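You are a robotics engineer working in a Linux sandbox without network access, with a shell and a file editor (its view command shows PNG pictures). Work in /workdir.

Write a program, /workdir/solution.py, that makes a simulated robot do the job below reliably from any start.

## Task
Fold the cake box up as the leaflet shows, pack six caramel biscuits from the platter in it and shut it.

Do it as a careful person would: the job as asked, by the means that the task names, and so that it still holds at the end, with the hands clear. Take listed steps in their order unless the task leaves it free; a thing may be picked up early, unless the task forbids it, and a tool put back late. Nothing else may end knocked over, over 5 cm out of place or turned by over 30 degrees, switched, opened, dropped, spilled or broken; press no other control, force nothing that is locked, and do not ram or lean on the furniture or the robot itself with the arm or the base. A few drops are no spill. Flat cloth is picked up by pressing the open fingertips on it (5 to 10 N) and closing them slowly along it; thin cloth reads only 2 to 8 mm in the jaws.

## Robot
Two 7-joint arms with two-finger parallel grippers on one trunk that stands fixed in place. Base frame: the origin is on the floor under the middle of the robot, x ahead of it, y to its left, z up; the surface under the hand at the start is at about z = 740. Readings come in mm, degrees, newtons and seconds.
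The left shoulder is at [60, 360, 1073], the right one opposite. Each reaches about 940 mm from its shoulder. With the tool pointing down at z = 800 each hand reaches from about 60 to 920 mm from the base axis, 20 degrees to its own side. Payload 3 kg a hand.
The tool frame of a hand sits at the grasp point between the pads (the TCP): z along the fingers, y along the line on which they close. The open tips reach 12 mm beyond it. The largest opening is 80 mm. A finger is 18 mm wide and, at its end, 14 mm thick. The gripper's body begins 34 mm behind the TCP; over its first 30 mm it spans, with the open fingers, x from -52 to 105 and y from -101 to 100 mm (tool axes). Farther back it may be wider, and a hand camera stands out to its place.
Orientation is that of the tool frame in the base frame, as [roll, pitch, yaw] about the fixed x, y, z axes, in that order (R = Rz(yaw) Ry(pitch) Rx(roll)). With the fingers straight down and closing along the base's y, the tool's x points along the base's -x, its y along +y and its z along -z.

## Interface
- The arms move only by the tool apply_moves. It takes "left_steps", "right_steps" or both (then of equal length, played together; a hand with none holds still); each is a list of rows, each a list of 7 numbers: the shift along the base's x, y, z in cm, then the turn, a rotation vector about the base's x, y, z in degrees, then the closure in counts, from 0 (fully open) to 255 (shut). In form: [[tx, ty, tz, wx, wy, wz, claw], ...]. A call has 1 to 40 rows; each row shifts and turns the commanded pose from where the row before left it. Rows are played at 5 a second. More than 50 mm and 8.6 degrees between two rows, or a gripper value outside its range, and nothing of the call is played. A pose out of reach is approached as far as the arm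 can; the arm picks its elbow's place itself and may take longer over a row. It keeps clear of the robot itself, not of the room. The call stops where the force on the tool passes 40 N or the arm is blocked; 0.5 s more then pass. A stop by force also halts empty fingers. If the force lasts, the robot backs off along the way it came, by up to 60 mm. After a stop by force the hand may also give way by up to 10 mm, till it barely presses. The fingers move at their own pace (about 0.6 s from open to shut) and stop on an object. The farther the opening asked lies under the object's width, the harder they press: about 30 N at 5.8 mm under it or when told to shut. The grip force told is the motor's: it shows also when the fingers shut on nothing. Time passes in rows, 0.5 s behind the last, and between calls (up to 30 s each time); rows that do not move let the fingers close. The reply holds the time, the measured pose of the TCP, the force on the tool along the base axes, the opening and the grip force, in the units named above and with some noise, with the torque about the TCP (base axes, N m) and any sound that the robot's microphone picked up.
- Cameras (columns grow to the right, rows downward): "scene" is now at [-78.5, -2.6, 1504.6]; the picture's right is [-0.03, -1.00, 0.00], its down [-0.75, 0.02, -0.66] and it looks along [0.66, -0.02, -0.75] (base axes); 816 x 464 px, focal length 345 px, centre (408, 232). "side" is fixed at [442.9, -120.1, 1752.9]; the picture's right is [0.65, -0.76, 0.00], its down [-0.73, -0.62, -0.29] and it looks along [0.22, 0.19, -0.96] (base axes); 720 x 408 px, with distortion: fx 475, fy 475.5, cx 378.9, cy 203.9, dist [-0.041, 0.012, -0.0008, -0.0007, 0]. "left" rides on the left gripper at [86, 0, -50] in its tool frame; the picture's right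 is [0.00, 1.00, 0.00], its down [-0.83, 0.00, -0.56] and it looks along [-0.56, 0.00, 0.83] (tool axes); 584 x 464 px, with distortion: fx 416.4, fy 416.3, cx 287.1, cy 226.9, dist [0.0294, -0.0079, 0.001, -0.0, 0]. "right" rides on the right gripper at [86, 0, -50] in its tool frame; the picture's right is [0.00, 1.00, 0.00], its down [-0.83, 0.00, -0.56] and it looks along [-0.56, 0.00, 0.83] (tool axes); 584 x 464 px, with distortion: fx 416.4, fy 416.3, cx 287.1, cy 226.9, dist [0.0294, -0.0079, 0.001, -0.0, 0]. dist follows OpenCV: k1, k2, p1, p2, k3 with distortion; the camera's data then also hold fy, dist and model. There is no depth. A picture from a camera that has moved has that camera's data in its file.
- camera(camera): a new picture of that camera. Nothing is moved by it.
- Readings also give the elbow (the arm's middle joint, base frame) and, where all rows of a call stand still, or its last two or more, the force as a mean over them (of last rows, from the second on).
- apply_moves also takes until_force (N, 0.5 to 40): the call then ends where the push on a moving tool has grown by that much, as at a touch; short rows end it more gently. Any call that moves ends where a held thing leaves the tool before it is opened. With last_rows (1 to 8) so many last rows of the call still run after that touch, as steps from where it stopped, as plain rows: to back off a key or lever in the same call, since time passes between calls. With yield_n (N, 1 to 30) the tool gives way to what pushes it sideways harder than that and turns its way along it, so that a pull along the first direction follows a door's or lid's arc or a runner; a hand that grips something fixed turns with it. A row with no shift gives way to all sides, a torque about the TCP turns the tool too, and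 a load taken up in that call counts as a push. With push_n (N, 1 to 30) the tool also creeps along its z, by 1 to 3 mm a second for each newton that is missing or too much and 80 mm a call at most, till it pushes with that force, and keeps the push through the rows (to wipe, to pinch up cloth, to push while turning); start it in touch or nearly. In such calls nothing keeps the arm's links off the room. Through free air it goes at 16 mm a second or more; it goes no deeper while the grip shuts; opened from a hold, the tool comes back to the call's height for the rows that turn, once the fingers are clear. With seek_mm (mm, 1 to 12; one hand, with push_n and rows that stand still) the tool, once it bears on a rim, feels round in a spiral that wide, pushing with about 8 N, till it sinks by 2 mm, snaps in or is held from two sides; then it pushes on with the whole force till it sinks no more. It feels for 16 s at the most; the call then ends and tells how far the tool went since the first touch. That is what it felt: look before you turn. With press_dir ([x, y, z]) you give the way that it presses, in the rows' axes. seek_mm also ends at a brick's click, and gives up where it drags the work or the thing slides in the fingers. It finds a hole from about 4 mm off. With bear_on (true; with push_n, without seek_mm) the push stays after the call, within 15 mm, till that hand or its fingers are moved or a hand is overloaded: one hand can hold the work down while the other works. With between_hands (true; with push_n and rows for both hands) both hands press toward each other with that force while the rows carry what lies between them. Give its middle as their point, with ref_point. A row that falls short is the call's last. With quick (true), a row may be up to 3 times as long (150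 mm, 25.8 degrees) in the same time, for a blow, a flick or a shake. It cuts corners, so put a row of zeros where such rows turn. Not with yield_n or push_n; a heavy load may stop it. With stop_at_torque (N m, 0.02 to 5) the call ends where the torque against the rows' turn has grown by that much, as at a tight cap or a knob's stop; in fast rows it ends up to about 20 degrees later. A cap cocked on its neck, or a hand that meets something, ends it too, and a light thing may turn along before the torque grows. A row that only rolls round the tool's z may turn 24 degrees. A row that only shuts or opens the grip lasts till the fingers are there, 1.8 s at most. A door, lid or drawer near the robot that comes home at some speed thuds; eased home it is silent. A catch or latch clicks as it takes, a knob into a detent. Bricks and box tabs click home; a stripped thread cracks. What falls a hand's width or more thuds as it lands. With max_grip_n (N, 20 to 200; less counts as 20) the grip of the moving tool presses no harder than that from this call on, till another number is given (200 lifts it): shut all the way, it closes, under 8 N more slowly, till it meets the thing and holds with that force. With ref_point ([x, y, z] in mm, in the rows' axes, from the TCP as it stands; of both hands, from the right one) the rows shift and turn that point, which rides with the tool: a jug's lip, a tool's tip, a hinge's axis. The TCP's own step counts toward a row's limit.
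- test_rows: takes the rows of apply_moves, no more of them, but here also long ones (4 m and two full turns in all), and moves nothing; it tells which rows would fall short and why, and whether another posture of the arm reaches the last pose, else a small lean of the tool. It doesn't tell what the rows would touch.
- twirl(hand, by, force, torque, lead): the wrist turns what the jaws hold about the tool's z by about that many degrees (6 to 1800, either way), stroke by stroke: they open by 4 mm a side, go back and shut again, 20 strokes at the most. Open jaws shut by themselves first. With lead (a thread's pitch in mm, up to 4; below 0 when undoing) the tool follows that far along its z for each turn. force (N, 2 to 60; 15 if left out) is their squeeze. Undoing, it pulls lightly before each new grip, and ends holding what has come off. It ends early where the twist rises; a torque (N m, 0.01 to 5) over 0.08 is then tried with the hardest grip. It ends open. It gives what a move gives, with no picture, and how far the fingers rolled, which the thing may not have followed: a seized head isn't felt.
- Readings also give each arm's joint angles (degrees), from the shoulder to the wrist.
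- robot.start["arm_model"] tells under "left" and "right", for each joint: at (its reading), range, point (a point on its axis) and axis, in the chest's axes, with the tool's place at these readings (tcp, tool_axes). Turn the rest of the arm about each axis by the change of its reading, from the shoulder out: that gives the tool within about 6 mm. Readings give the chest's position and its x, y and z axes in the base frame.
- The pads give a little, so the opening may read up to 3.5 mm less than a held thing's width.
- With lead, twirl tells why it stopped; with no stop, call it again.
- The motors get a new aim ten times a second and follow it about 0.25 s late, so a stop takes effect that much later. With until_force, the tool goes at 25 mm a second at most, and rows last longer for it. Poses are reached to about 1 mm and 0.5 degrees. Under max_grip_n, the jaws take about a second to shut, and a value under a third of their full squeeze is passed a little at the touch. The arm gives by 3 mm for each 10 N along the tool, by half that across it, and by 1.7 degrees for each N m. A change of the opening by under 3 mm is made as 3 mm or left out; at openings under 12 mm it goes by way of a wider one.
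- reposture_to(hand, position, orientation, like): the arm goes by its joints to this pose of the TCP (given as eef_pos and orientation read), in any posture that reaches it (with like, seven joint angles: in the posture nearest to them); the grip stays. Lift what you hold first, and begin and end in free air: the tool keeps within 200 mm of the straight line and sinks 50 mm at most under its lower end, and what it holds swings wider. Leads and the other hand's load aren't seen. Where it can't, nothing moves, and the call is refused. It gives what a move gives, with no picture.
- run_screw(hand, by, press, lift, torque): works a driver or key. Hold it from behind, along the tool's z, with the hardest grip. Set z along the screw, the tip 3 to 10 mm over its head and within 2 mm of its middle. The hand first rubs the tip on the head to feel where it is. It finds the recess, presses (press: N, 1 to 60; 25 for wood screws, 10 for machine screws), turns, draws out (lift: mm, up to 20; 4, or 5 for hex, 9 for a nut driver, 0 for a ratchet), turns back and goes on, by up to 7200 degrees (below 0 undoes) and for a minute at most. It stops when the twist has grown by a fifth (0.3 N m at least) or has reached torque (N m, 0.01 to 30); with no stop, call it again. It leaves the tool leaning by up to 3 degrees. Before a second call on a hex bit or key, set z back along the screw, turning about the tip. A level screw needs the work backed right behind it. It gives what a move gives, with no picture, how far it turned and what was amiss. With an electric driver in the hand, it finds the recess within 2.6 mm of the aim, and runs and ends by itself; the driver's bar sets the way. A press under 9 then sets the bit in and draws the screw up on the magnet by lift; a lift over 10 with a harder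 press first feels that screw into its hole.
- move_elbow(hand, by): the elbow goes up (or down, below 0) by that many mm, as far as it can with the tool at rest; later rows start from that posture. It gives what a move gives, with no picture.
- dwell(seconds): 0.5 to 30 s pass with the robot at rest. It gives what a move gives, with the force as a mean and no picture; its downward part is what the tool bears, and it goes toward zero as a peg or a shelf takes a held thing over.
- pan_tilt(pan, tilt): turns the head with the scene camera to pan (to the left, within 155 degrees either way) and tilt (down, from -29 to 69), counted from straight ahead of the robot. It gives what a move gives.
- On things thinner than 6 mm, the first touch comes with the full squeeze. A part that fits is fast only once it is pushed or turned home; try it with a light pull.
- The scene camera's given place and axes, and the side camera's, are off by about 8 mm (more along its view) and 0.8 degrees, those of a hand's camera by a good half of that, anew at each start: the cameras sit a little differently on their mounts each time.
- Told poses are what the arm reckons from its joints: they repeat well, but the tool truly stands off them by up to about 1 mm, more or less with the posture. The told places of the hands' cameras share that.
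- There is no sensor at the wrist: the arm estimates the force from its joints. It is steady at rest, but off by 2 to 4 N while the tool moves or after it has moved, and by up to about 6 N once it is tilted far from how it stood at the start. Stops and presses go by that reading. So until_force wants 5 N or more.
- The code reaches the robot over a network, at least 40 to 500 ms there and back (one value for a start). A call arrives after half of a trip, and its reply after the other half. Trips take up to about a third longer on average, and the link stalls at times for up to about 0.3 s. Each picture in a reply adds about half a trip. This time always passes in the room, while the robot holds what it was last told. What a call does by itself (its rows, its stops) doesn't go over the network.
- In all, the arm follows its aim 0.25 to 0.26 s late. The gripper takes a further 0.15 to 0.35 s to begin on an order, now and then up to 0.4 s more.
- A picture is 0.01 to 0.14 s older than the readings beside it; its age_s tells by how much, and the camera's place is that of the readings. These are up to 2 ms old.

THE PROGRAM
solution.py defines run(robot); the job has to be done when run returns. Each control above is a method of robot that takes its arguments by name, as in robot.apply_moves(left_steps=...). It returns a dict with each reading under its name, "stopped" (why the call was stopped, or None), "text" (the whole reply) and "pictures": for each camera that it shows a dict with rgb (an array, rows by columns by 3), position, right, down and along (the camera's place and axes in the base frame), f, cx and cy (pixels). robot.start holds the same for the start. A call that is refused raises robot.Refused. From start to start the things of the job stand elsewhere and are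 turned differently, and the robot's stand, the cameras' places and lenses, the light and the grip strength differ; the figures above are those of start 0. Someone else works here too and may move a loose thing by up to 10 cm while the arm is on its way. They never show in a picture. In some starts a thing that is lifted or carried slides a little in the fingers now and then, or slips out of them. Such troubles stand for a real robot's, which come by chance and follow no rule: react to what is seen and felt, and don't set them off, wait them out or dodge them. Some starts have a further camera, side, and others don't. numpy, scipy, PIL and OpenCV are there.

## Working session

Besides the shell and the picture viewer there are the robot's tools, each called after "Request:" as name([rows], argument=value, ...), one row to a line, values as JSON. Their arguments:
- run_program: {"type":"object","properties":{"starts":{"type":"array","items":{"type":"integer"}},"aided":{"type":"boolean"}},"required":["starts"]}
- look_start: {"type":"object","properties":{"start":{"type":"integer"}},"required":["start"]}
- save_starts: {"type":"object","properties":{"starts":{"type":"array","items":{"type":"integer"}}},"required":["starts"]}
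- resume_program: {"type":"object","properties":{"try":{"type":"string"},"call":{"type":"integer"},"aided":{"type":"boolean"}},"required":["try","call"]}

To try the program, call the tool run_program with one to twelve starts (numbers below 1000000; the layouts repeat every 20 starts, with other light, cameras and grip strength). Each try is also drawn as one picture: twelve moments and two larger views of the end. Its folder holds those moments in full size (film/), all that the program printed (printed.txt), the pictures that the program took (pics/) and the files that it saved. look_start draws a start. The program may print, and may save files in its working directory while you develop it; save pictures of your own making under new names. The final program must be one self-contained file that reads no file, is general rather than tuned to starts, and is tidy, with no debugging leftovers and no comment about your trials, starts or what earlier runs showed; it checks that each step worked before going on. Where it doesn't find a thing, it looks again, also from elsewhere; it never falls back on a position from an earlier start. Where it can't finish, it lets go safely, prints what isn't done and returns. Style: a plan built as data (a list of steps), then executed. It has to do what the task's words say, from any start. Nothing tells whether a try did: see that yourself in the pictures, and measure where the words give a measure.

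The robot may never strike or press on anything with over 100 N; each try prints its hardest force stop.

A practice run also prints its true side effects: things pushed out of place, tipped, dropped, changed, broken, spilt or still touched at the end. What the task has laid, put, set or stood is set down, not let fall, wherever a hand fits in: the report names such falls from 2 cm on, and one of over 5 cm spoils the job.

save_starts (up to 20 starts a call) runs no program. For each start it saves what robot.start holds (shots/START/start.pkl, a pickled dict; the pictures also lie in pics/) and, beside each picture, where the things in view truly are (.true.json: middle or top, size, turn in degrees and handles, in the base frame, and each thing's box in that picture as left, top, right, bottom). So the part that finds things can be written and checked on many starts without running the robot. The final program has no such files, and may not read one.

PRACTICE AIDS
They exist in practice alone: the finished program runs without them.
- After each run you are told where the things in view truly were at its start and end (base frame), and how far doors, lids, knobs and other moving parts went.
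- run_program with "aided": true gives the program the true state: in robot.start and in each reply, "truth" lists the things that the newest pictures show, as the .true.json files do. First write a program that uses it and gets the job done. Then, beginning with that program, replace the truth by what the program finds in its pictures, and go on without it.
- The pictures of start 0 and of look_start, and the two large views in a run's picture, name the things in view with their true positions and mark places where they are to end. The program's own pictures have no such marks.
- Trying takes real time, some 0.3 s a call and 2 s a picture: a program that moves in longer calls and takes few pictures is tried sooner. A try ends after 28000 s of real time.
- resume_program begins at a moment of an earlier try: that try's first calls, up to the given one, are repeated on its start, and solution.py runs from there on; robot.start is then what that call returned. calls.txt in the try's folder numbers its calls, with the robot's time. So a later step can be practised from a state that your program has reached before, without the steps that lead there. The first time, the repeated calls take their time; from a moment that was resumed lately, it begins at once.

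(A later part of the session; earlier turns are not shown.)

Request:
run_program(starts=[101,102,103,104,107,109,110,119], aided=true)

```text
start 101: the program ran to its end; ended at 1455 s after 656 calls; force stops 0; side effects: none; picture: runs/061_start101/film.png
truly, at the start (base frame, mm): cake box middle [558.0, 197.0, 741.0], turned -5.0 degrees; caramel biscuit middle [628.0, -85.0, 758.0], turned 58.0 degrees; cake box inside top [558.0, 198.0, 743.0], turned -5.0 degrees; caramel biscuit middle [552.0, -69.0, 758.0], turned -22.0 degrees; caramel biscuit middle [460.0, -128.0, 758.0], turned -62.0 degrees; caramel biscuit middle [613.0, -159.0, 758.0], turned 98.0 degrees; caramel biscuit middle [475.0, -53.0, 758.0], turned -102.0 degrees; caramel biscuit middle [536.0, -143.0, 758.0], turned 18.0 degrees; platter middle [544.0, -106.0, 744.0], turned -102.0 degrees; cake box right side middle [672.0, 186.0, 741.0], turned to 0.0 degrees (shut 90.0, open 0.0); cake box back wall middle [569.0, 315.0, 741.0], turned to -0.0 degrees (shut 90.0, open 0.0); cake box right back ear middle [683.0, 304.0, 741.0], turned to 0.0 degrees (shut 90.0, open 0.0); red t-shirt middle [776.0, -307.0, 772.0], its own corners (two of the hem, then the upper outer ends) [[758.0, -316.0, 761.0], [779.0, -322.0, 741.0], [795.0, -247.0, 741.0], [800.0, -412.0, 747.0]], the middle of its top edge [838.0, -311.0, 741.0], 19% lying open; cake box inner wall middle [542.0, 23.0, 741.0], turned to 0.0 degrees (shut 90.0, open 0.0); cake box left side middle [444.0, 207.0, 741.0], turned to 0.0 degrees (shut 90.0, open 0.0); cake box front wall middle [547.0, 78.0, 741.0], turned to -0.0 degrees (shut 90.0, open 0.0)
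truly, at the end (base frame, mm): cake box middle [538.0, 180.0, 741.0], turned 13.0 degrees; caramel biscuit middle [559.0, 239.0, 753.0], turned -13.0 degrees; caramel biscuit middle [492.0, 226.0, 753.0], turned 68.0 degrees; caramel biscuit middle [568.0, 191.0, 753.0], turned 147.0 degrees; caramel biscuit middle [503.0, 178.0, 753.0], turned 26.0 degrees; caramel biscuit middle [583.0, 142.0, 753.0], turned 107.0 degrees; caramel biscuit middle [512.0, 126.0, 753.0], turned -174.0 degrees; cake box wall top middle [558.0, 90.0, 791.0], turned to 80.4 degrees (shut 90.0, open 0.0); cake box left front ear middle [499.0, 77.0, 766.0], turned to 89.6 degrees (shut 90.0, open 0.0); cake box lid flap middle [556.0, 98.0, 769.0], turned to 86.8 degrees (shut 90.0, open 0.0); cake box front wall middle [559.0, 87.0, 766.0], turned to 89.5 degrees (shut 90.0, open 0.0); cake box inner wall middle [557.0, 94.0, 768.0], turned to 98.6 degrees (shut 90.0, open 0.0); cake box right front ear middle [617.0, 104.0, 766.0], turned to 89.6 degrees (shut 90.0, open 0.0); cake box lid middle [537.0, 187.0, 790.0], turned to 92.8 degrees (shut 90.0, open 0.0); cake box left lid wing middle [456.0, 165.0, 771.0], turned to 95.9 degrees (shut 90.0, open 0.0); cake box left side middle [451.0, 160.0, 766.0], turned to 89.9 degrees (shut 90.0, open 0.0)
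truly, parts that move: cake box right side turns from 90 (shut) to 0 (open) degrees: 0 at the start, 0 to 139.6 on the way, 89.6 at the end; cake box back wall turns from 90 (shut) to 0 (open) degrees: -0 at the start, -0 to 90.5 on the way, 87.5 at the end; cake box right back ear turns from 90 (shut) to 0 (open) degrees: 0 at the start, -10.6 to 150.4 on the way, 89.4 at the end; cake box inner wall turns from 90 (shut) to 0 (open) degrees: 0 at the start, 0 to 111.4 on the way, 98.6 at the end; cake box left side turns from 90 (shut) to 0 (open) degrees: 0 at the start, 0 to 139 on the way, 89.9 at the end; cake box front wall turns from 90 (shut) to 0 (open) degrees: -0 at the start, -0.2 to 90.5 on the way, 89.5 at the end; cake box left back ear turns from 90 (shut) to 0 (open) degrees: 0 at the start, -9.3 to 150 on the way, 89.4 at the end; cake box right front ear turns from 90 (shut) to 0 (open) degrees: -0 at the start, -10.6 to 146.3 on the way, 89.6 at the end

start 102: the program ran to its end; ended at 1243 s after 676 calls; force stops 0; side effects: none; picture: runs/061_start102/film.png
truly, at the start (base frame, mm): cake box middle [645.0, 196.0, 741.0], turned -12.0 degrees; caramel biscuit middle [707.0, -149.0, 758.0], turned 98.0 degrees; cake box inside top [646.0, 197.0, 743.0], turned -12.0 degrees; caramel biscuit middle [619.0, -84.0, 758.0], turned -142.0 degrees; caramel biscuit middle [630.0, -160.0, 758.0], turned 178.0 degrees; caramel biscuit middle [553.0, -171.0, 758.0], turned -102.0 degrees; caramel biscuit middle [696.0, -73.0, 758.0], turned 138.0 degrees; caramel biscuit middle [542.0, -95.0, 758.0], turned -62.0 degrees; cake box left side middle [534.0, 219.0, 741.0], turned to 0.0 degrees (shut 90.0, open 0.0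); cake box left back ear middle [558.0, 335.0, 741.0], turned to 0.0 degrees (shut 90.0, open 0.0); cake box left front ear middle [509.0, 101.0, 741.0], turned to -0.0 degrees (shut 90.0, open 0.0); cake box back wall middle [670.0, 313.0, 741.0], turned to -0.0 degrees (shut 90.0, open 0.0); cake box front wall middle [621.0, 79.0, 741.0], turned to -0.0 degrees (shut 90.0, open 0.0); cake box wall top middle [616.0, 52.0, 741.0], turned to -0.0 degrees (shut 90.0, open 0.0); platter middle [625.0, -122.0, 744.0], turned 98.0 degrees; cake box inner wall middle [610.0, 25.0, 741.0], turned to 0.0 degrees (shut 90.0, open 0.0)
truly, at the end (base frame, mm): cake box middle [535.0, 183.0, 741.0], turned 15.0 degrees; caramel biscuit middle [553.0, 245.0, 753.0], turned 29.0 degrees; cake box inside top [535.0, 185.0, 743.0], turned 15.0 degrees; caramel biscuit middle [487.0, 229.0, 753.0], turned -100.0 degrees; caramel biscuit middle [566.0, 197.0, 753.0], turned -132.0 degrees; caramel biscuit middle [501.0, 178.0, 753.0], turned -12.0 degrees; caramel biscuit middle [581.0, 147.0, 753.0], turned -92.0 degrees; caramel biscuit middle [514.0, 130.0, 753.0], turned -172.0 degrees; cake box wall top middle [560.0, 95.0, 791.0], turned to 80.5 degrees (shut 90.0, open 0.0); cake box left front ear middle [501.0, 79.0, 766.0], turned to 89.6 degrees (shut 90.0, open 0.0); cake box lid flap middle [557.0, 103.0, 770.0], turned to 87.0 degrees (shut 90.0, open 0.0); cake box front wall middle [560.0, 92.0, 766.0], turned to 89.5 degrees (shut 90.0, open 0.0); cake box inner wall middle [559.0, 99.0, 767.0], turned to 98.5 degrees (shut 90.0, open 0.0); cake box lid middle [534.0, 190.0, 790.0], turned to 92.6 degrees (shut 90.0, open 0.0); cake box right front ear middle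 [618.0, 111.0, 766.0], turned to 89.6 degrees (shut 90.0, open 0.0); cake box left lid wing middle [454.0, 165.0, 771.0], turned to 95.6 degrees (shut 90.0, open 0.0)
truly, parts that move: cake box left side turns from 90 (shut) to 0 (open) degrees: 0 at the start, 0 to 138.8 on the way, 89.9 at the end; cake box left back ear turns from 90 (shut) to 0 (open) degrees: 0 at the start, -8.9 to 149.2 on the way, 89.4 at the end; cake box left front ear turns from 90 (shut) to 0 (open) degrees: -0 at the start, -8.9 to 150.8 on the way, 89.6 at the end; cake box back wall turns from 90 (shut) to 0 (open) degrees: -0 at the start, -0.5 to 90.5 on the way, 87.4 at the end; cake box front wall turns from 90 (shut) to 0 (open) degrees: -0 at the start, -0 to 90.6 on the way, 89.5 at the end; cake box wall top turns from 90 (shut) to 0 (open) degrees: -0 at the start, -0.2 to 97.6 on the way, 80.5 at the end; cake box inner wall turns from 90 (shut) to 0 (open) degrees: 0 at the start, 0 to 110.2 on the way, 98.5 at the end; cake box right side turns from 90 (shut) to 0 (open) degrees: 0 at the start, 0 to 138.6 on the way, 89.7 at the end

start 103: the program ran to its end; ended at 1225 s after 648 calls; force stops 0; side effects: none; picture: runs/061_start103/film.png
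truly, at the start (base frame, mm): cake box middle [619.0, 153.0, 741.0], turned 12.0 degrees; caramel biscuit middle [577.0, -248.0, 758.0], turned 140.0 degrees; cake box inside top [618.0, 155.0, 743.0], turned 12.0 degrees; caramel biscuit middle [551.0, -175.0, 758.0], turned -140.0 degrees; caramel biscuit middle [479.0, -201.0, 758.0], turned 180.0 degrees; caramel biscuit middle [603.0, -322.0, 758.0], turned 60.0 degrees; caramel biscuit middle [505.0, -274.0, 758.0], turned 100.0 degrees; caramel biscuit middle [532.0, -347.0, 758.0], turned 20.0 degrees; platter middle [541.0, -261.0, 744.0], turned 20.0 degrees; cake box left side middle [507.0, 130.0, 741.0], turned to 0.0 degrees (shut 90.0, open 0.0); cake box left front ear middle [531.0, 12.0, 741.0], turned to -0.0 degrees (shut 90.0, open 0.0); cake box front wall middle [643.0, 36.0, 741.0], turned to -0.0 degrees (shut 90.0, open 0.0); cake box left back ear middle [483.0, 246.0, 741.0], turned to 0.0 degrees (shut 90.0, open 0.0); cake box wall top middle [648.0, 9.0, 741.0], turned to -0.0 degrees (shut 90.0, open 0.0); cake box inner wall middle [654.0, -18.0, 741.0], turned to 0.0 degrees (shut 90.0, open 0.0); red t-shirt middle [776.0, -407.0, 772.0], its own corners (two of the hem, then the upper outer ends) [[758.0, -416.0, 761.0], [779.0, -422.0, 741.0], [795.0, -347.0, 741.0], [800.0, -512.0, 747.0]], the middle of its top edge [838.0, -411.0, 741.0], 19% lying open
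truly, at the end (base frame, mm): cake box middle [538.0, 181.0, 741.0], turned 13.0 degrees; caramel biscuit middle [558.0, 243.0, 753.0], turned -52.0 degrees; cake box inside top [538.0, 183.0, 743.0], turned 13.0 degrees; caramel biscuit middle [493.0, 228.0, 753.0], turned -92.0 degrees; caramel biscuit middle [572.0, 191.0, 753.0], turned -130.0 degrees; caramel biscuit middle [504.0, 177.0, 753.0], turned -175.0 degrees; caramel biscuit middle [580.0, 142.0, 753.0], turned 154.0 degrees; caramel biscuit middle [515.0, 129.0, 753.0], turned 108.0 degrees; cake box wall top middle [558.0, 92.0, 791.0], turned to 80.5 degrees (shut 90.0, open 0.0); cake box left front ear middle [499.0, 79.0, 766.0], turned to 89.6 degrees (shut 90.0, open 0.0); cake box front wall middle [558.0, 88.0, 766.0], turned to 89.5 degrees (shut 90.0, open 0.0); cake box inner wall middle [557.0, 95.0, 767.0], turned to 98.6 degrees (shut 90.0, open 0.0); cake box lid flap middle [556.0, 100.0, 768.0], turned to 86.6 degrees (shut 90.0, open 0.0); cake box right front ear middle [617.0, 105.0, 766.0], turned to 89.6 degrees (shut 90.0, open 0.0); cake box lid middle [536.0, 188.0, 790.0], turned to 93.1 degrees (shut 90.0, open 0.0); cake box left lid wing middle [455.0, 167.0, 770.0], turned to 93.2 degrees (shut 90.0, open 0.0)
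truly, parts that move: cake box left side turns from 90 (shut) to 0 (open) degrees: 0 at the start, 0 to 139.4 on the way, 89.9 at the end; cake box left front ear turns from 90 (shut) to 0 (open) degrees: -0 at the start, -10.2 to 151.4 on the way, 89.6 at the end; cake box front wall turns from 90 (shut) to 0 (open) degrees: -0 at the start, -0.1 to 90.6 on the way, 89.5 at the end; cake box left back ear turns from 90 (shut) to 0 (open) degrees: 0 at the start, -10.2 to 148.9 on the way, 89.4 at the end; cake box wall top turns from 90 (shut) to 0 (open) degrees: -0 at the start, -0.2 to 97.7 on the way, 80.5 at the end; cake box inner wall turns from 90 (shut) to 0 (open) degrees: 0 at the start, 0 to 110 on the way, 98.6 at the end; cake box back wall turns from 90 (shut) to 0 (open) degrees: -0 at the start, -0.4 to 90.5 on the way, 87.5 at the end; cake box lid flap turns from 90 (shut) to 0 (open) degrees: 0 at the start, 0 to 108.2 on the way, 86.6 at the end

start 104: the program ran to its end; ended at 1334 s after 674 calls; force stops 0; side effects: none; picture: runs/061_start104/film.png
truly, at the start (base frame, mm): cake box middle [548.0, 227.0, 741.0], turned 15.0 degrees; caramel biscuit middle [472.0, -178.0, 758.0], turned -26.0 degrees; cake box inside top [548.0, 228.0, 743.0], turned 15.0 degrees; caramel biscuit middle [609.0, -71.0, 758.0], turned 174.0 degrees; caramel biscuit middle [506.0, -108.0, 758.0], turned 54.0 degrees; caramel biscuit middle [540.0, -38.0, 758.0], turned 134.0 degrees; caramel biscuit middle [575.0, -141.0, 758.0], turned 94.0 degrees; caramel biscuit middle [541.0, -211.0, 758.0], turned 14.0 degrees; cake box right back ear middle [627.0, 371.0, 741.0], turned to 0.0 degrees (shut 90.0, open 0.0); cake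 box right side middle [658.0, 257.0, 741.0], turned to 0.0 degrees (shut 90.0, open 0.0); cake box back wall middle [517.0, 342.0, 741.0], turned to -0.0 degrees (shut 90.0, open 0.0); cake box right lid wing middle [586.0, 482.0, 741.0], turned to 0.0 degrees (shut 90.0, open 0.0); cake box right front ear middle [690.0, 140.0, 741.0], turned to -0.0 degrees (shut 90.0, open 0.0); cake box lid middle [487.0, 452.0, 741.0], turned to -0.0 degrees (shut 90.0, open 0.0); cake box front wall middle [579.0, 112.0, 741.0], turned to -0.0 degrees (shut 90.0, open 0.0); platter middle [540.0, -124.0, 744.0], turned -26.0 degrees
truly, at the end (base frame, mm): cake box middle [538.0, 185.0, 741.0], turned 15.0 degrees; caramel biscuit middle [558.0, 247.0, 753.0], turned -136.0 degrees; cake box inside top [537.0, 187.0, 743.0], turned 15.0 degrees; caramel biscuit middle [490.0, 229.0, 753.0], turned -96.0 degrees; caramel biscuit middle [570.0, 197.0, 753.0], turned 144.0 degrees; caramel biscuit middle [502.0, 182.0, 753.0], turned -177.0 degrees; caramel biscuit middle [584.0, 148.0, 753.0], turned 64.0 degrees; caramel biscuit middle [517.0, 133.0, 753.0], turned 104.0 degrees; cake box wall top middle [561.0, 97.0, 791.0], turned to 80.3 degrees (shut 90.0, open 0.0); cake box left front ear middle [503.0, 81.0, 766.0], turned to 89.6 degrees (shut 90.0, open 0.0); cake box front wall middle [562.0, 93.0, 766.0], turned to 89.5 degrees (shut 90.0, open 0.0); cake box inner wall middle [560.0, 100.0, 768.0], turned to 98.8 degrees (shut 90.0, open 0.0); cake box lid flap middle [559.0, 105.0, 769.0], turned to 86.6 degrees (shut 90.0, open 0.0); cake box right front ear middle [619.0, 112.0, 766.0], turned to 89.6 degrees (shut 90.0, open 0.0); cake box lid middle [536.0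, 192.0, 790.0], turned to 93.1 degrees (shut 90.0, open 0.0); cake box left lid wing middle [457.0, 168.0, 770.0], turned to 96.5 degrees (shut 90.0, open 0.0)
truly, parts that move: cake box right back ear turns from 90 (shut) to 0 (open) degrees: 0 at the start, -9 to 147 on the way, 89.4 at the end; cake box right side turns from 90 (shut) to 0 (open) degrees: 0 at the start, 0 to 138.9 on the way, 89.8 at the end; cake box back wall turns from 90 (shut) to 0 (open) degrees: -0 at the start, -0.5 to 90.5 on the way, 87.5 at the end; cake box right lid wing turns from 90 (shut) to 0 (open) degrees: 0 at the start, 0 to 164.8 on the way, 96.6 at the end; cake box right front ear turns from 90 (shut) to 0 (open) degrees: -0 at the start, -9 to 149.2 on the way, 89.6 at the end; cake box lid turns from 90 (shut) to 0 (open) degrees: -0 at the start, -2.7 to 93.1 on the way, 93.1 at the end; cake box front wall turns from 90 (shut) to 0 (open) degrees: -0 at the start, -0.1 to 90.6 on the way, 89.5 at the end; cake box left back ear turns from 90 (shut) to 0 (open) degrees: 0 at the start, -9.7 to 149.5 on the way, 89.4 at the end

start 107: the program ran to its end; ended at 1454 s after 697 calls; force stops 0; side effects: none; picture: runs/061_start107/film.png
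truly, at the start (base frame, mm): cake box middle [587.0, 53.0, 741.0], turned 21.0 degrees; caramel biscuit middle [753.0, -251.0, 758.0], turned 110.0 degrees; cake box inside top [587.0, 55.0, 743.0], turned 21.0 degrees; caramel biscuit middle [728.0, -179.0, 758.0], turned 150.0 degrees; caramel biscuit middle [680.0, -277.0, 758.0], turned -170.0 degrees; caramel biscuit middle [606.0, -303.0, 758.0], turned -90.0 degrees; caramel biscuit middle [581.0, -232.0, 758.0], turned -50.0 degrees; caramel biscuit middle [654.0, -205.0, 758.0], turned -130.0 degrees; cake box left side middle [481.0, 13.0, 741.0], turned to 0.0 degrees (shut 90.0, open 0.0); cake box left back ear middle [439.0, 124.0, 741.0], turned to 0.0 degrees (shut 90.0, open 0.0); cake box back wall middle [545.0, 165.0, 741.0], turned to -0.0 degrees (shut 90.0, open 0.0); cake box left front ear middle [523.0, -100.0, 741.0], turned to -0.0 degrees (shut 90.0, open 0.0); cake box left lid wing middle [406.0, 237.0, 741.0], turned to 0.0 degrees (shut 90.0, open 0.0); platter middle [667.0, -241.0, 744.0], turned 110.0 degrees; cake box front wall middle [630.0, -59.0, 741.0], turned to -0.0 degrees (shut 90.0, open 0.0); cake box lid middle [505.0, 271.0, 741.0], turned to 0.0 degrees (shut 90.0, open 0.0)
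truly, at the end (base frame, mm): cake box middle [537.0, 183.0, 741.0], turned 16.0 degrees; caramel biscuit middle [556.0, 246.0, 753.0], turned -40.0 degrees; cake box inside top [537.0, 185.0, 743.0], turned 16.0 degrees; caramel biscuit middle [488.0, 229.0, 753.0], turned 79.0 degrees; caramel biscuit middle [569.0, 198.0, 753.0], turned -120.0 degrees; caramel biscuit middle [500.0, 181.0, 753.0], turned -75.0 degrees; caramel biscuit middle [584.0, 147.0, 753.0], turned 0.0 degrees; caramel biscuit middle [517.0, 131.0, 753.0], turned -160.0 degrees; cake box wall top middle [562.0, 95.0, 791.0], turned to 79.8 degrees (shut 90.0, open 0.0); cake box left front ear middle [504.0, 79.0, 766.0], turned to 89.6 degrees (shut 90.0, open 0.0); cake box lid flap middle [559.0, 103.0, 769.0], turned to 86.8 degrees (shut 90.0, open 0.0); cake box front wall middle [563.0, 92.0, 766.0], turned to 89.5 degrees (shut 90.0, open 0.0); cake box inner wall middle [561.0, 99.0, 768.0], turned to 99.3 degrees (shut 90.0, open 0.0); cake box lid middle [535.0, 190.0, 790.0], turned to 92.9 degrees (shut 90.0, open 0.0); cake box right front ear middle [620.0, 111.0, 766.0], turned to 89.6 degrees (shut 90.0, open 0.0); cake box left lid wing middle [456.0, 165.0, 771.0], turned to 95.4 degrees (shut 90.0, open 0.0)
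truly, parts that move: cake box left side turns from 90 (shut) to 0 (open) degrees: 0 at the start, 0 to 138.7 on the way, 89.9 at the end; cake box left back ear turns from 90 (shut) to 0 (open) degrees: 0 at the start, -8.5 to 151.1 on the way, 89.4 at the end; cake box back wall turns from 90 (shut) to 0 (open) degrees: -0 at the start, -0.6 to 90.5 on the way, 87.5 at the end; cake box left front ear turns from 90 (shut) to 0 (open) degrees: -0 at the start, -8.5 to 151.5 on the way, 89.6 at the end; cake box left lid wing turns from 90 (shut) to 0 (open) degrees: 0 at the start, 0 to 162.7 on the way, 95.4 at the end; cake box front wall turns from 90 (shut) to 0 (open) degrees: -0 at the start, -0.1 to 91.1 on the way, 89.5 at the end; cake box lid turns from 90 (shut) to 0 (open) degrees: 0 at the start, -2.7 to 92.9 on the way, 92.9 at the end; cake box right side turns from 90 (shut) to 0 (open) degrees: 0 at the start, 0 to 139.4 on the way, 89.7 at the end

start 109: the program ran to its end; ended at 1282 s after 657 calls; force stops 0; side effects: none; picture: runs/061_start109/film.png
truly, at the start (base frame, mm): cake box middle [569.0, 201.0, 741.0], turned 7.0 degrees; caramel biscuit middle [669.0, -121.0, 758.0], turned 108.0 degrees; cake box inside top [569.0, 203.0, 743.0], turned 7.0 degrees; caramel biscuit middle [516.0, -40.0, 758.0], turned -92.0 degrees; caramel biscuit middle [672.0, -45.0, 758.0], turned 68.0 degrees; caramel biscuit middle [591.0, -118.0, 758.0], turned 28.0 degrees; caramel biscuit middle [594.0, -43.0, 758.0], turned -12.0 degrees; caramel biscuit middle [513.0, -116.0, 758.0], turned -52.0 degrees; cake box right side middle [683.0, 215.0, 741.0], turned to 0.0 degrees (shut 90.0, open 0.0); cake box front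 wall middle [584.0, 83.0, 741.0], turned to -0.0 degrees (shut 90.0, open 0.0); cake box back wall middle [555.0, 319.0, 741.0], turned to -0.0 degrees (shut 90.0, open 0.0); cake box left side middle [456.0, 187.0, 741.0], turned to 0.0 degrees (shut 90.0, open 0.0); cake box right front ear middle [697.0, 96.0, 741.0], turned to -0.0 degrees (shut 90.0, open 0.0); cake box wall top middle [588.0, 55.0, 741.0], turned to -0.0 degrees (shut 90.0, open 0.0); cake box right back ear middle [668.0, 333.0, 741.0], turned to 0.0 degrees (shut 90.0, open 0.0); cake box inner wall middle [591.0, 28.0, 741.0], turned to 0.0 degrees (shut 90.0, open 0.0)
truly, at the end (base frame, mm): cake box middle [534.0, 181.0, 741.0], turned 14.0 degrees; caramel biscuit middle [553.0, 244.0, 753.0], turned -2.0 degrees; cake box inside top [534.0, 183.0, 743.0], turned 14.0 degrees; caramel biscuit middle [486.0, 227.0, 753.0], turned 78.0 degrees; caramel biscuit middle [564.0, 193.0, 753.0], turned 157.0 degrees; caramel biscuit middle [499.0, 177.0, 753.0], turned 38.0 degrees; caramel biscuit middle [578.0, 146.0, 753.0], turned 117.0 degrees; caramel biscuit middle [510.0, 129.0, 753.0], turned -163.0 degrees; cake box wall top middle [557.0, 93.0, 791.0], turned to 80.1 degrees (shut 90.0, open 0.0); cake box left front ear middle [498.0, 78.0, 766.0], turned to 89.6 degrees (shut 90.0, open 0.0); cake box front wall middle [558.0, 89.0, 766.0], turned to 89.5 degrees (shut 90.0, open 0.0); cake box lid flap middle [555.0, 101.0, 769.0], turned to 86.8 degrees (shut 90.0, open 0.0); cake box inner wall middle [556.0, 96.0, 768.0], turned to 98.9 degrees (shut 90.0, open 0.0); cake box right front ear middle [615.0, 107.0, 766.0], turned to 89.6 degrees (shut 90.0, open 0.0); cake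 box lid middle [533.0, 188.0, 790.0], turned to 92.9 degrees (shut 90.0, open 0.0); cake box left lid wing middle [453.0, 165.0, 771.0], turned to 96.4 degrees (shut 90.0, open 0.0)
truly, parts that move: cake box right side turns from 90 (shut) to 0 (open) degrees: 0 at the start, 0 to 140 on the way, 89.8 at the end; cake box front wall turns from 90 (shut) to 0 (open) degrees: -0 at the start, -0.1 to 90.5 on the way, 89.5 at the end; cake box back wall turns from 90 (shut) to 0 (open) degrees: -0 at the start, -0.5 to 90.5 on the way, 87.5 at the end; cake box left side turns from 90 (shut) to 0 (open) degrees: 0 at the start, 0 to 138.9 on the way, 89.9 at the end; cake box right front ear turns from 90 (shut) to 0 (open) degrees: -0 at the start, -0.8 to 145.8 on the way, 89.6 at the end; cake box wall top turns from 90 (shut) to 0 (open) degrees: -0 at the start, -0.1 to 97.7 on the way, 80.1 at the end; cake box right back ear turns from 90 (shut) to 0 (open) degrees: 0 at the start, -11.3 to 148.4 on the way, 89.4 at the end; cake box inner wall turns from 90 (shut) to 0 (open) degrees: 0 at the start, 0 to 110.7 on the way, 98.9 at the end

start 110: the program ran to its end; ended at 1538 s after 664 calls; force stops 0; side effects: none; picture: runs/061_start110/film.png
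truly, at the start (base frame, mm): cake box middle [550.0, 149.0, 741.0], turned -21.0 degrees; caramel biscuit middle [594.0, -170.0, 758.0], turned -7.0 degrees; cake box inside top [550.0, 151.0, 743.0], turned -21.0 degrees; caramel biscuit middle [676.0, -241.0, 758.0], turned 113.0 degrees; caramel biscuit middle [598.0, -245.0, 758.0], turned 33.0 degrees; caramel biscuit middle [520.0, -250.0, 758.0], turned -47.0 degrees; caramel biscuit middle [672.0, -165.0, 758.0], turned 73.0 degrees; caramel biscuit middle [516.0, -174.0, 758.0], turned -87.0 degrees; red t-shirt middle [776.0, -407.0, 772.0], its own corners (two of the hem, then the upper outer ends) [[758.0, -416.0, 761.0], [779.0, -422.0, 741.0], [795.0, -347.0, 741.0], [800.0, -512.0, 747.0]], the middle of its top edge [838.0, -411.0, 741.0], 19% lying open; platter middle [596.0, -207.0, 744.0], turned -87.0 degrees; cake box right back ear middle [698.0, 220.0, 741.0], turned to 0.0 degrees (shut 90.0, open 0.0); cake box back wall middle [592.0, 261.0, 741.0], turned to -0.0 degrees (shut 90.0, open 0.0); cake box right side middle [656.0, 109.0, 741.0], turned to 0.0 degrees (shut 90.0, open 0.0); cake box right lid wing middle [731.0, 333.0, 741.0], turned to 0.0 degrees (shut 90.0, open 0.0); cake box lid middle [632.0, 367.0, 741.0], turned to 0.0 degrees (shut 90.0, open 0.0); cake box left back ear middle [485.0, 301.0, 741.0], turned to 0.0 degrees (shut 90.0, open 0.0)
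truly, at the end (base frame, mm): cake box middle [537.0, 185.0, 741.0], turned 15.0 degrees; caramel biscuit middle [555.0, 245.0, 753.0], turned 3.0 degrees; cake box inside top [537.0, 186.0, 743.0], turned 15.0 degrees; caramel biscuit middle [490.0, 229.0, 753.0], turned 83.0 degrees; caramel biscuit middle [568.0, 199.0, 753.0], turned 163.0 degrees; caramel biscuit middle [504.0, 178.0, 753.0], turned 43.0 degrees; caramel biscuit middle [583.0, 148.0, 753.0], turned 123.0 degrees; caramel biscuit middle [515.0, 132.0, 753.0], turned -157.0 degrees; cake box wall top middle [561.0, 96.0, 791.0], turned to 76.6 degrees (shut 90.0, open 0.0); cake box left front ear middle [503.0, 81.0, 766.0], turned to 89.6 degrees (shut 90.0, open 0.0); cake box inner wall middle [560.0, 100.0, 768.0], turned to 102.3 degrees (shut 90.0, open 0.0); cake box front wall middle [562.0, 93.0, 766.0], turned to 89.6 degrees (shut 90.0, open 0.0); cake box lid flap middle [559.0, 104.0, 769.0], turned to 86.7 degrees (shut 90.0, open 0.0); cake box lid middle [535.0, 191.0, 790.0], turned to 93.0 degrees (shut 90.0, open 0.0); cake box right front ear middle [619.0, 112.0, 766.0], turned to 89.6 degrees (shut 90.0, open 0.0); cake box left lid wing middle [456.0, 167.0, 771.0], turned to 96.7 degrees (shut 90.0, open 0.0)
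truly, parts that move: cake box right back ear turns from 90 (shut) to 0 (open) degrees: 0 at the start, -7.4 to 144.8 on the way, 89.4 at the end; cake box back wall turns from 90 (shut) to 0 (open) degrees: -0 at the start, -0 to 90.5 on the way, 87.5 at the end; cake box right side turns from 90 (shut) to 0 (open) degrees: 0 at the start, 0 to 138.1 on the way, 89.5 at the end; cake box right lid wing turns from 90 (shut) to 0 (open) degrees: 0 at the start, 0 to 166.2 on the way, 97.8 at the end; cake box lid turns from 90 (shut) to 0 (open) degrees: 0 at the start, -2.7 to 93 on the way, 93 at the end; cake box left back ear turns from 90 (shut) to 0 (open) degrees: 0 at the start, -10 to 149.3 on the way, 89.4 at the end; cake box left side turns from 90 (shut) to 0 (open) degrees: 0 at the start, 0 to 139.3 on the way, 89.9 at the end; cake box right front ear turns from 90 (shut) to 0 (open) degrees: -0 at the start, -7.5 to 149.7 on the way, 89.6 at the end

start 119: the program ran to its end; ended at 1583 s after 697 calls; force stops 0; side effects: none; picture: runs/061_start119/film.png
truly, at the start (base frame, mm): cake box middle [625.0, 242.0, 741.0], turned 4.0 degrees; caramel biscuit middle [679.0, -56.0, 758.0], turned 78.0 degrees; cake box inside top [625.0, 244.0, 743.0], turned 4.0 degrees; caramel biscuit middle [601.0, -66.0, 758.0], turned -2.0 degrees; caramel biscuit middle [689.0, -131.0, 758.0], turned 118.0 degrees; caramel biscuit middle [534.0, -152.0, 758.0], turned -42.0 degrees; caramel biscuit middle [524.0, -77.0, 758.0], turned -82.0 degrees; caramel biscuit middle [611.0, -142.0, 758.0], turned 38.0 degrees; cake box back wall middle [616.0, 361.0, 741.0], turned to -0.0 degrees (shut 90.0, open 0.0); cake box left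 side middle [511.0, 234.0, 741.0], turned to 0.0 degrees (shut 90.0, open 0.0); cake box right side middle [739.0, 251.0, 741.0], turned to 0.0 degrees (shut 90.0, open 0.0); cake box left back ear middle [503.0, 353.0, 741.0], turned to 0.0 degrees (shut 90.0, open 0.0); cake box front wall middle [634.0, 123.0, 741.0], turned to -0.0 degrees (shut 90.0, open 0.0); cake box right back ear middle [730.0, 369.0, 741.0], turned to 0.0 degrees (shut 90.0, open 0.0); cake box wall top middle [636.0, 96.0, 741.0], turned to -0.0 degrees (shut 90.0, open 0.0); cake box left front ear middle [520.0, 114.0, 741.0], turned to -0.0 degrees (shut 90.0, open 0.0)
truly, at the end (base frame, mm): cake box middle [536.0, 180.0, 741.0], turned 14.0 degrees; caramel biscuit middle [557.0, 242.0, 753.0], turned 7.0 degrees; cake box inside top [536.0, 182.0, 743.0], turned 14.0 degrees; caramel biscuit middle [490.0, 225.0, 753.0], turned 80.0 degrees; caramel biscuit middle [567.0, 194.0, 753.0], turned 167.0 degrees; caramel biscuit middle [501.0, 176.0, 753.0], turned 47.0 degrees; caramel biscuit middle [581.0, 144.0, 753.0], turned 128.0 degrees; caramel biscuit middle [512.0, 128.0, 753.0], turned -145.0 degrees; cake box wall top middle [558.0, 92.0, 791.0], turned to 80.2 degrees (shut 90.0, open 0.0); cake box left front ear middle [500.0, 77.0, 766.0], turned to 89.6 degrees (shut 90.0, open 0.0); cake box lid flap middle [556.0, 100.0, 770.0], turned to 87.0 degrees (shut 90.0, open 0.0); cake box front wall middle [559.0, 88.0, 766.0], turned to 89.5 degrees (shut 90.0, open 0.0); cake box inner wall middle [557.0, 95.0, 768.0], turned to 98.9 degrees (shut 90.0, open 0.0); cake box right front ear middle [617.0, 106.0, 766.0], turned to 89.6 degrees (shut 90.0, open 0.0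); cake box lid middle [534.0, 187.0, 790.0], turned to 92.7 degrees (shut 90.0, open 0.0); cake box left lid wing middle [454.0, 164.0, 771.0], turned to 95.3 degrees (shut 90.0, open 0.0)
truly, parts that move: cake box back wall turns from 90 (shut) to 0 (open) degrees: -0 at the start, -0.6 to 90.5 on the way, 87.4 at the end; cake box left side turns from 90 (shut) to 0 (open) degrees: 0 at the start, 0 to 137.4 on the way, 89.8 at the end; cake box right side turns from 90 (shut) to 0 (open) degrees: 0 at the start, 0 to 137.7 on the way, 89.7 at the end; cake box left back ear turns from 90 (shut) to 0 (open) degrees: 0 at the start, -5.8 to 149.1 on the way, 89.4 at the end; cake box front wall turns from 90 (shut) to 0 (open) degrees: -0 at the start, -0 to 90.5 on the way, 89.5 at the end; cake box right back ear turns from 90 (shut) to 0 (open) degrees: 0 at the start, -6.6 to 150 on the way, 89.4 at the end; cake box wall top turns from 90 (shut) to 0 (open) degrees: -0 at the start, -0.1 to 97.7 on the way, 80.2 at the end; cake box left front ear turns from 90 (shut) to 0 (open) degrees: -0 at the start, -5.8 to 151.7 on the way, 89.6 at the end
```

```bash
cd /workdir && dev/B 061 200
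```

```text
### /workdir/runs/061_start101
== slide the box clear of the edge (real 1150 s)
The box is folded, packed with six biscuits and shut.
### /workdir/runs/061_start102
== slide the box clear of the edge (real 1051 s)
The box is folded, packed with six biscuits and shut.
### /workdir/runs/061_start103
== slide the box clear of the edge (real 1049 s)
The box is folded, packed with six biscuits and shut.
### /workdir/runs/061_start104
== slide the box clear of the edge (real 1093 s)
The box is folded, packed with six biscuits and shut.
### /workdir/runs/061_start107
== pack biscuit 2 (real 897 s)
   [1124] apply R[ -29. -187.   50.] F[ 1. -2.  1.] w40.5 ['stopped in row 15 (right hand): the held thing left the tool; the commanded pose is now the measured one']
pack biscuit 2: a move was stopped: stopped in row 15 (right hand): the held thing left the tool; the commanded pose is now the measured one
== slide the box clear of the edge (real 1168 s)
The box is folded, packed with six biscuits and shut.
### /workdir/runs/061_start109
== slide the box clear of the edge (real 1044 s)
The box is folded, packed with six biscuits and shut.
### /workdir/runs/061_start110
== slide the box clear of the edge (real 1225 s)
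The box is folded, packed with six biscuits and shut.
### /workdir/runs/061_start119
== pack biscuit 2 (real 913 s)
   [1186] apply R[  41. -233.   50.] F[ 0. -1.  1.] w42.0 ['stopped in row 5 (right hand): the held thing left the tool; the commanded pose is now the measured one']
pack biscuit 2: a move was stopped: stopped in row 5 (right hand): the held thing left the tool; the commanded pose is now the measured one
== pack biscuit 6 (real 1063 s)
   [1408] apply R[  85. -282.   50.] F[ 1. -1.  0.] w41.8 ['stopped in row 8 (right hand): the held thing left the tool; the commanded pose is now the measured one']
pack biscuit 6: a move was stopped: stopped in row 8 (right hand): the held thing left the tool; the commanded pose is now the measured one
== slide the box clear of the edge (real 1216 s)
The box is folded, packed with six biscuits and shut.
```

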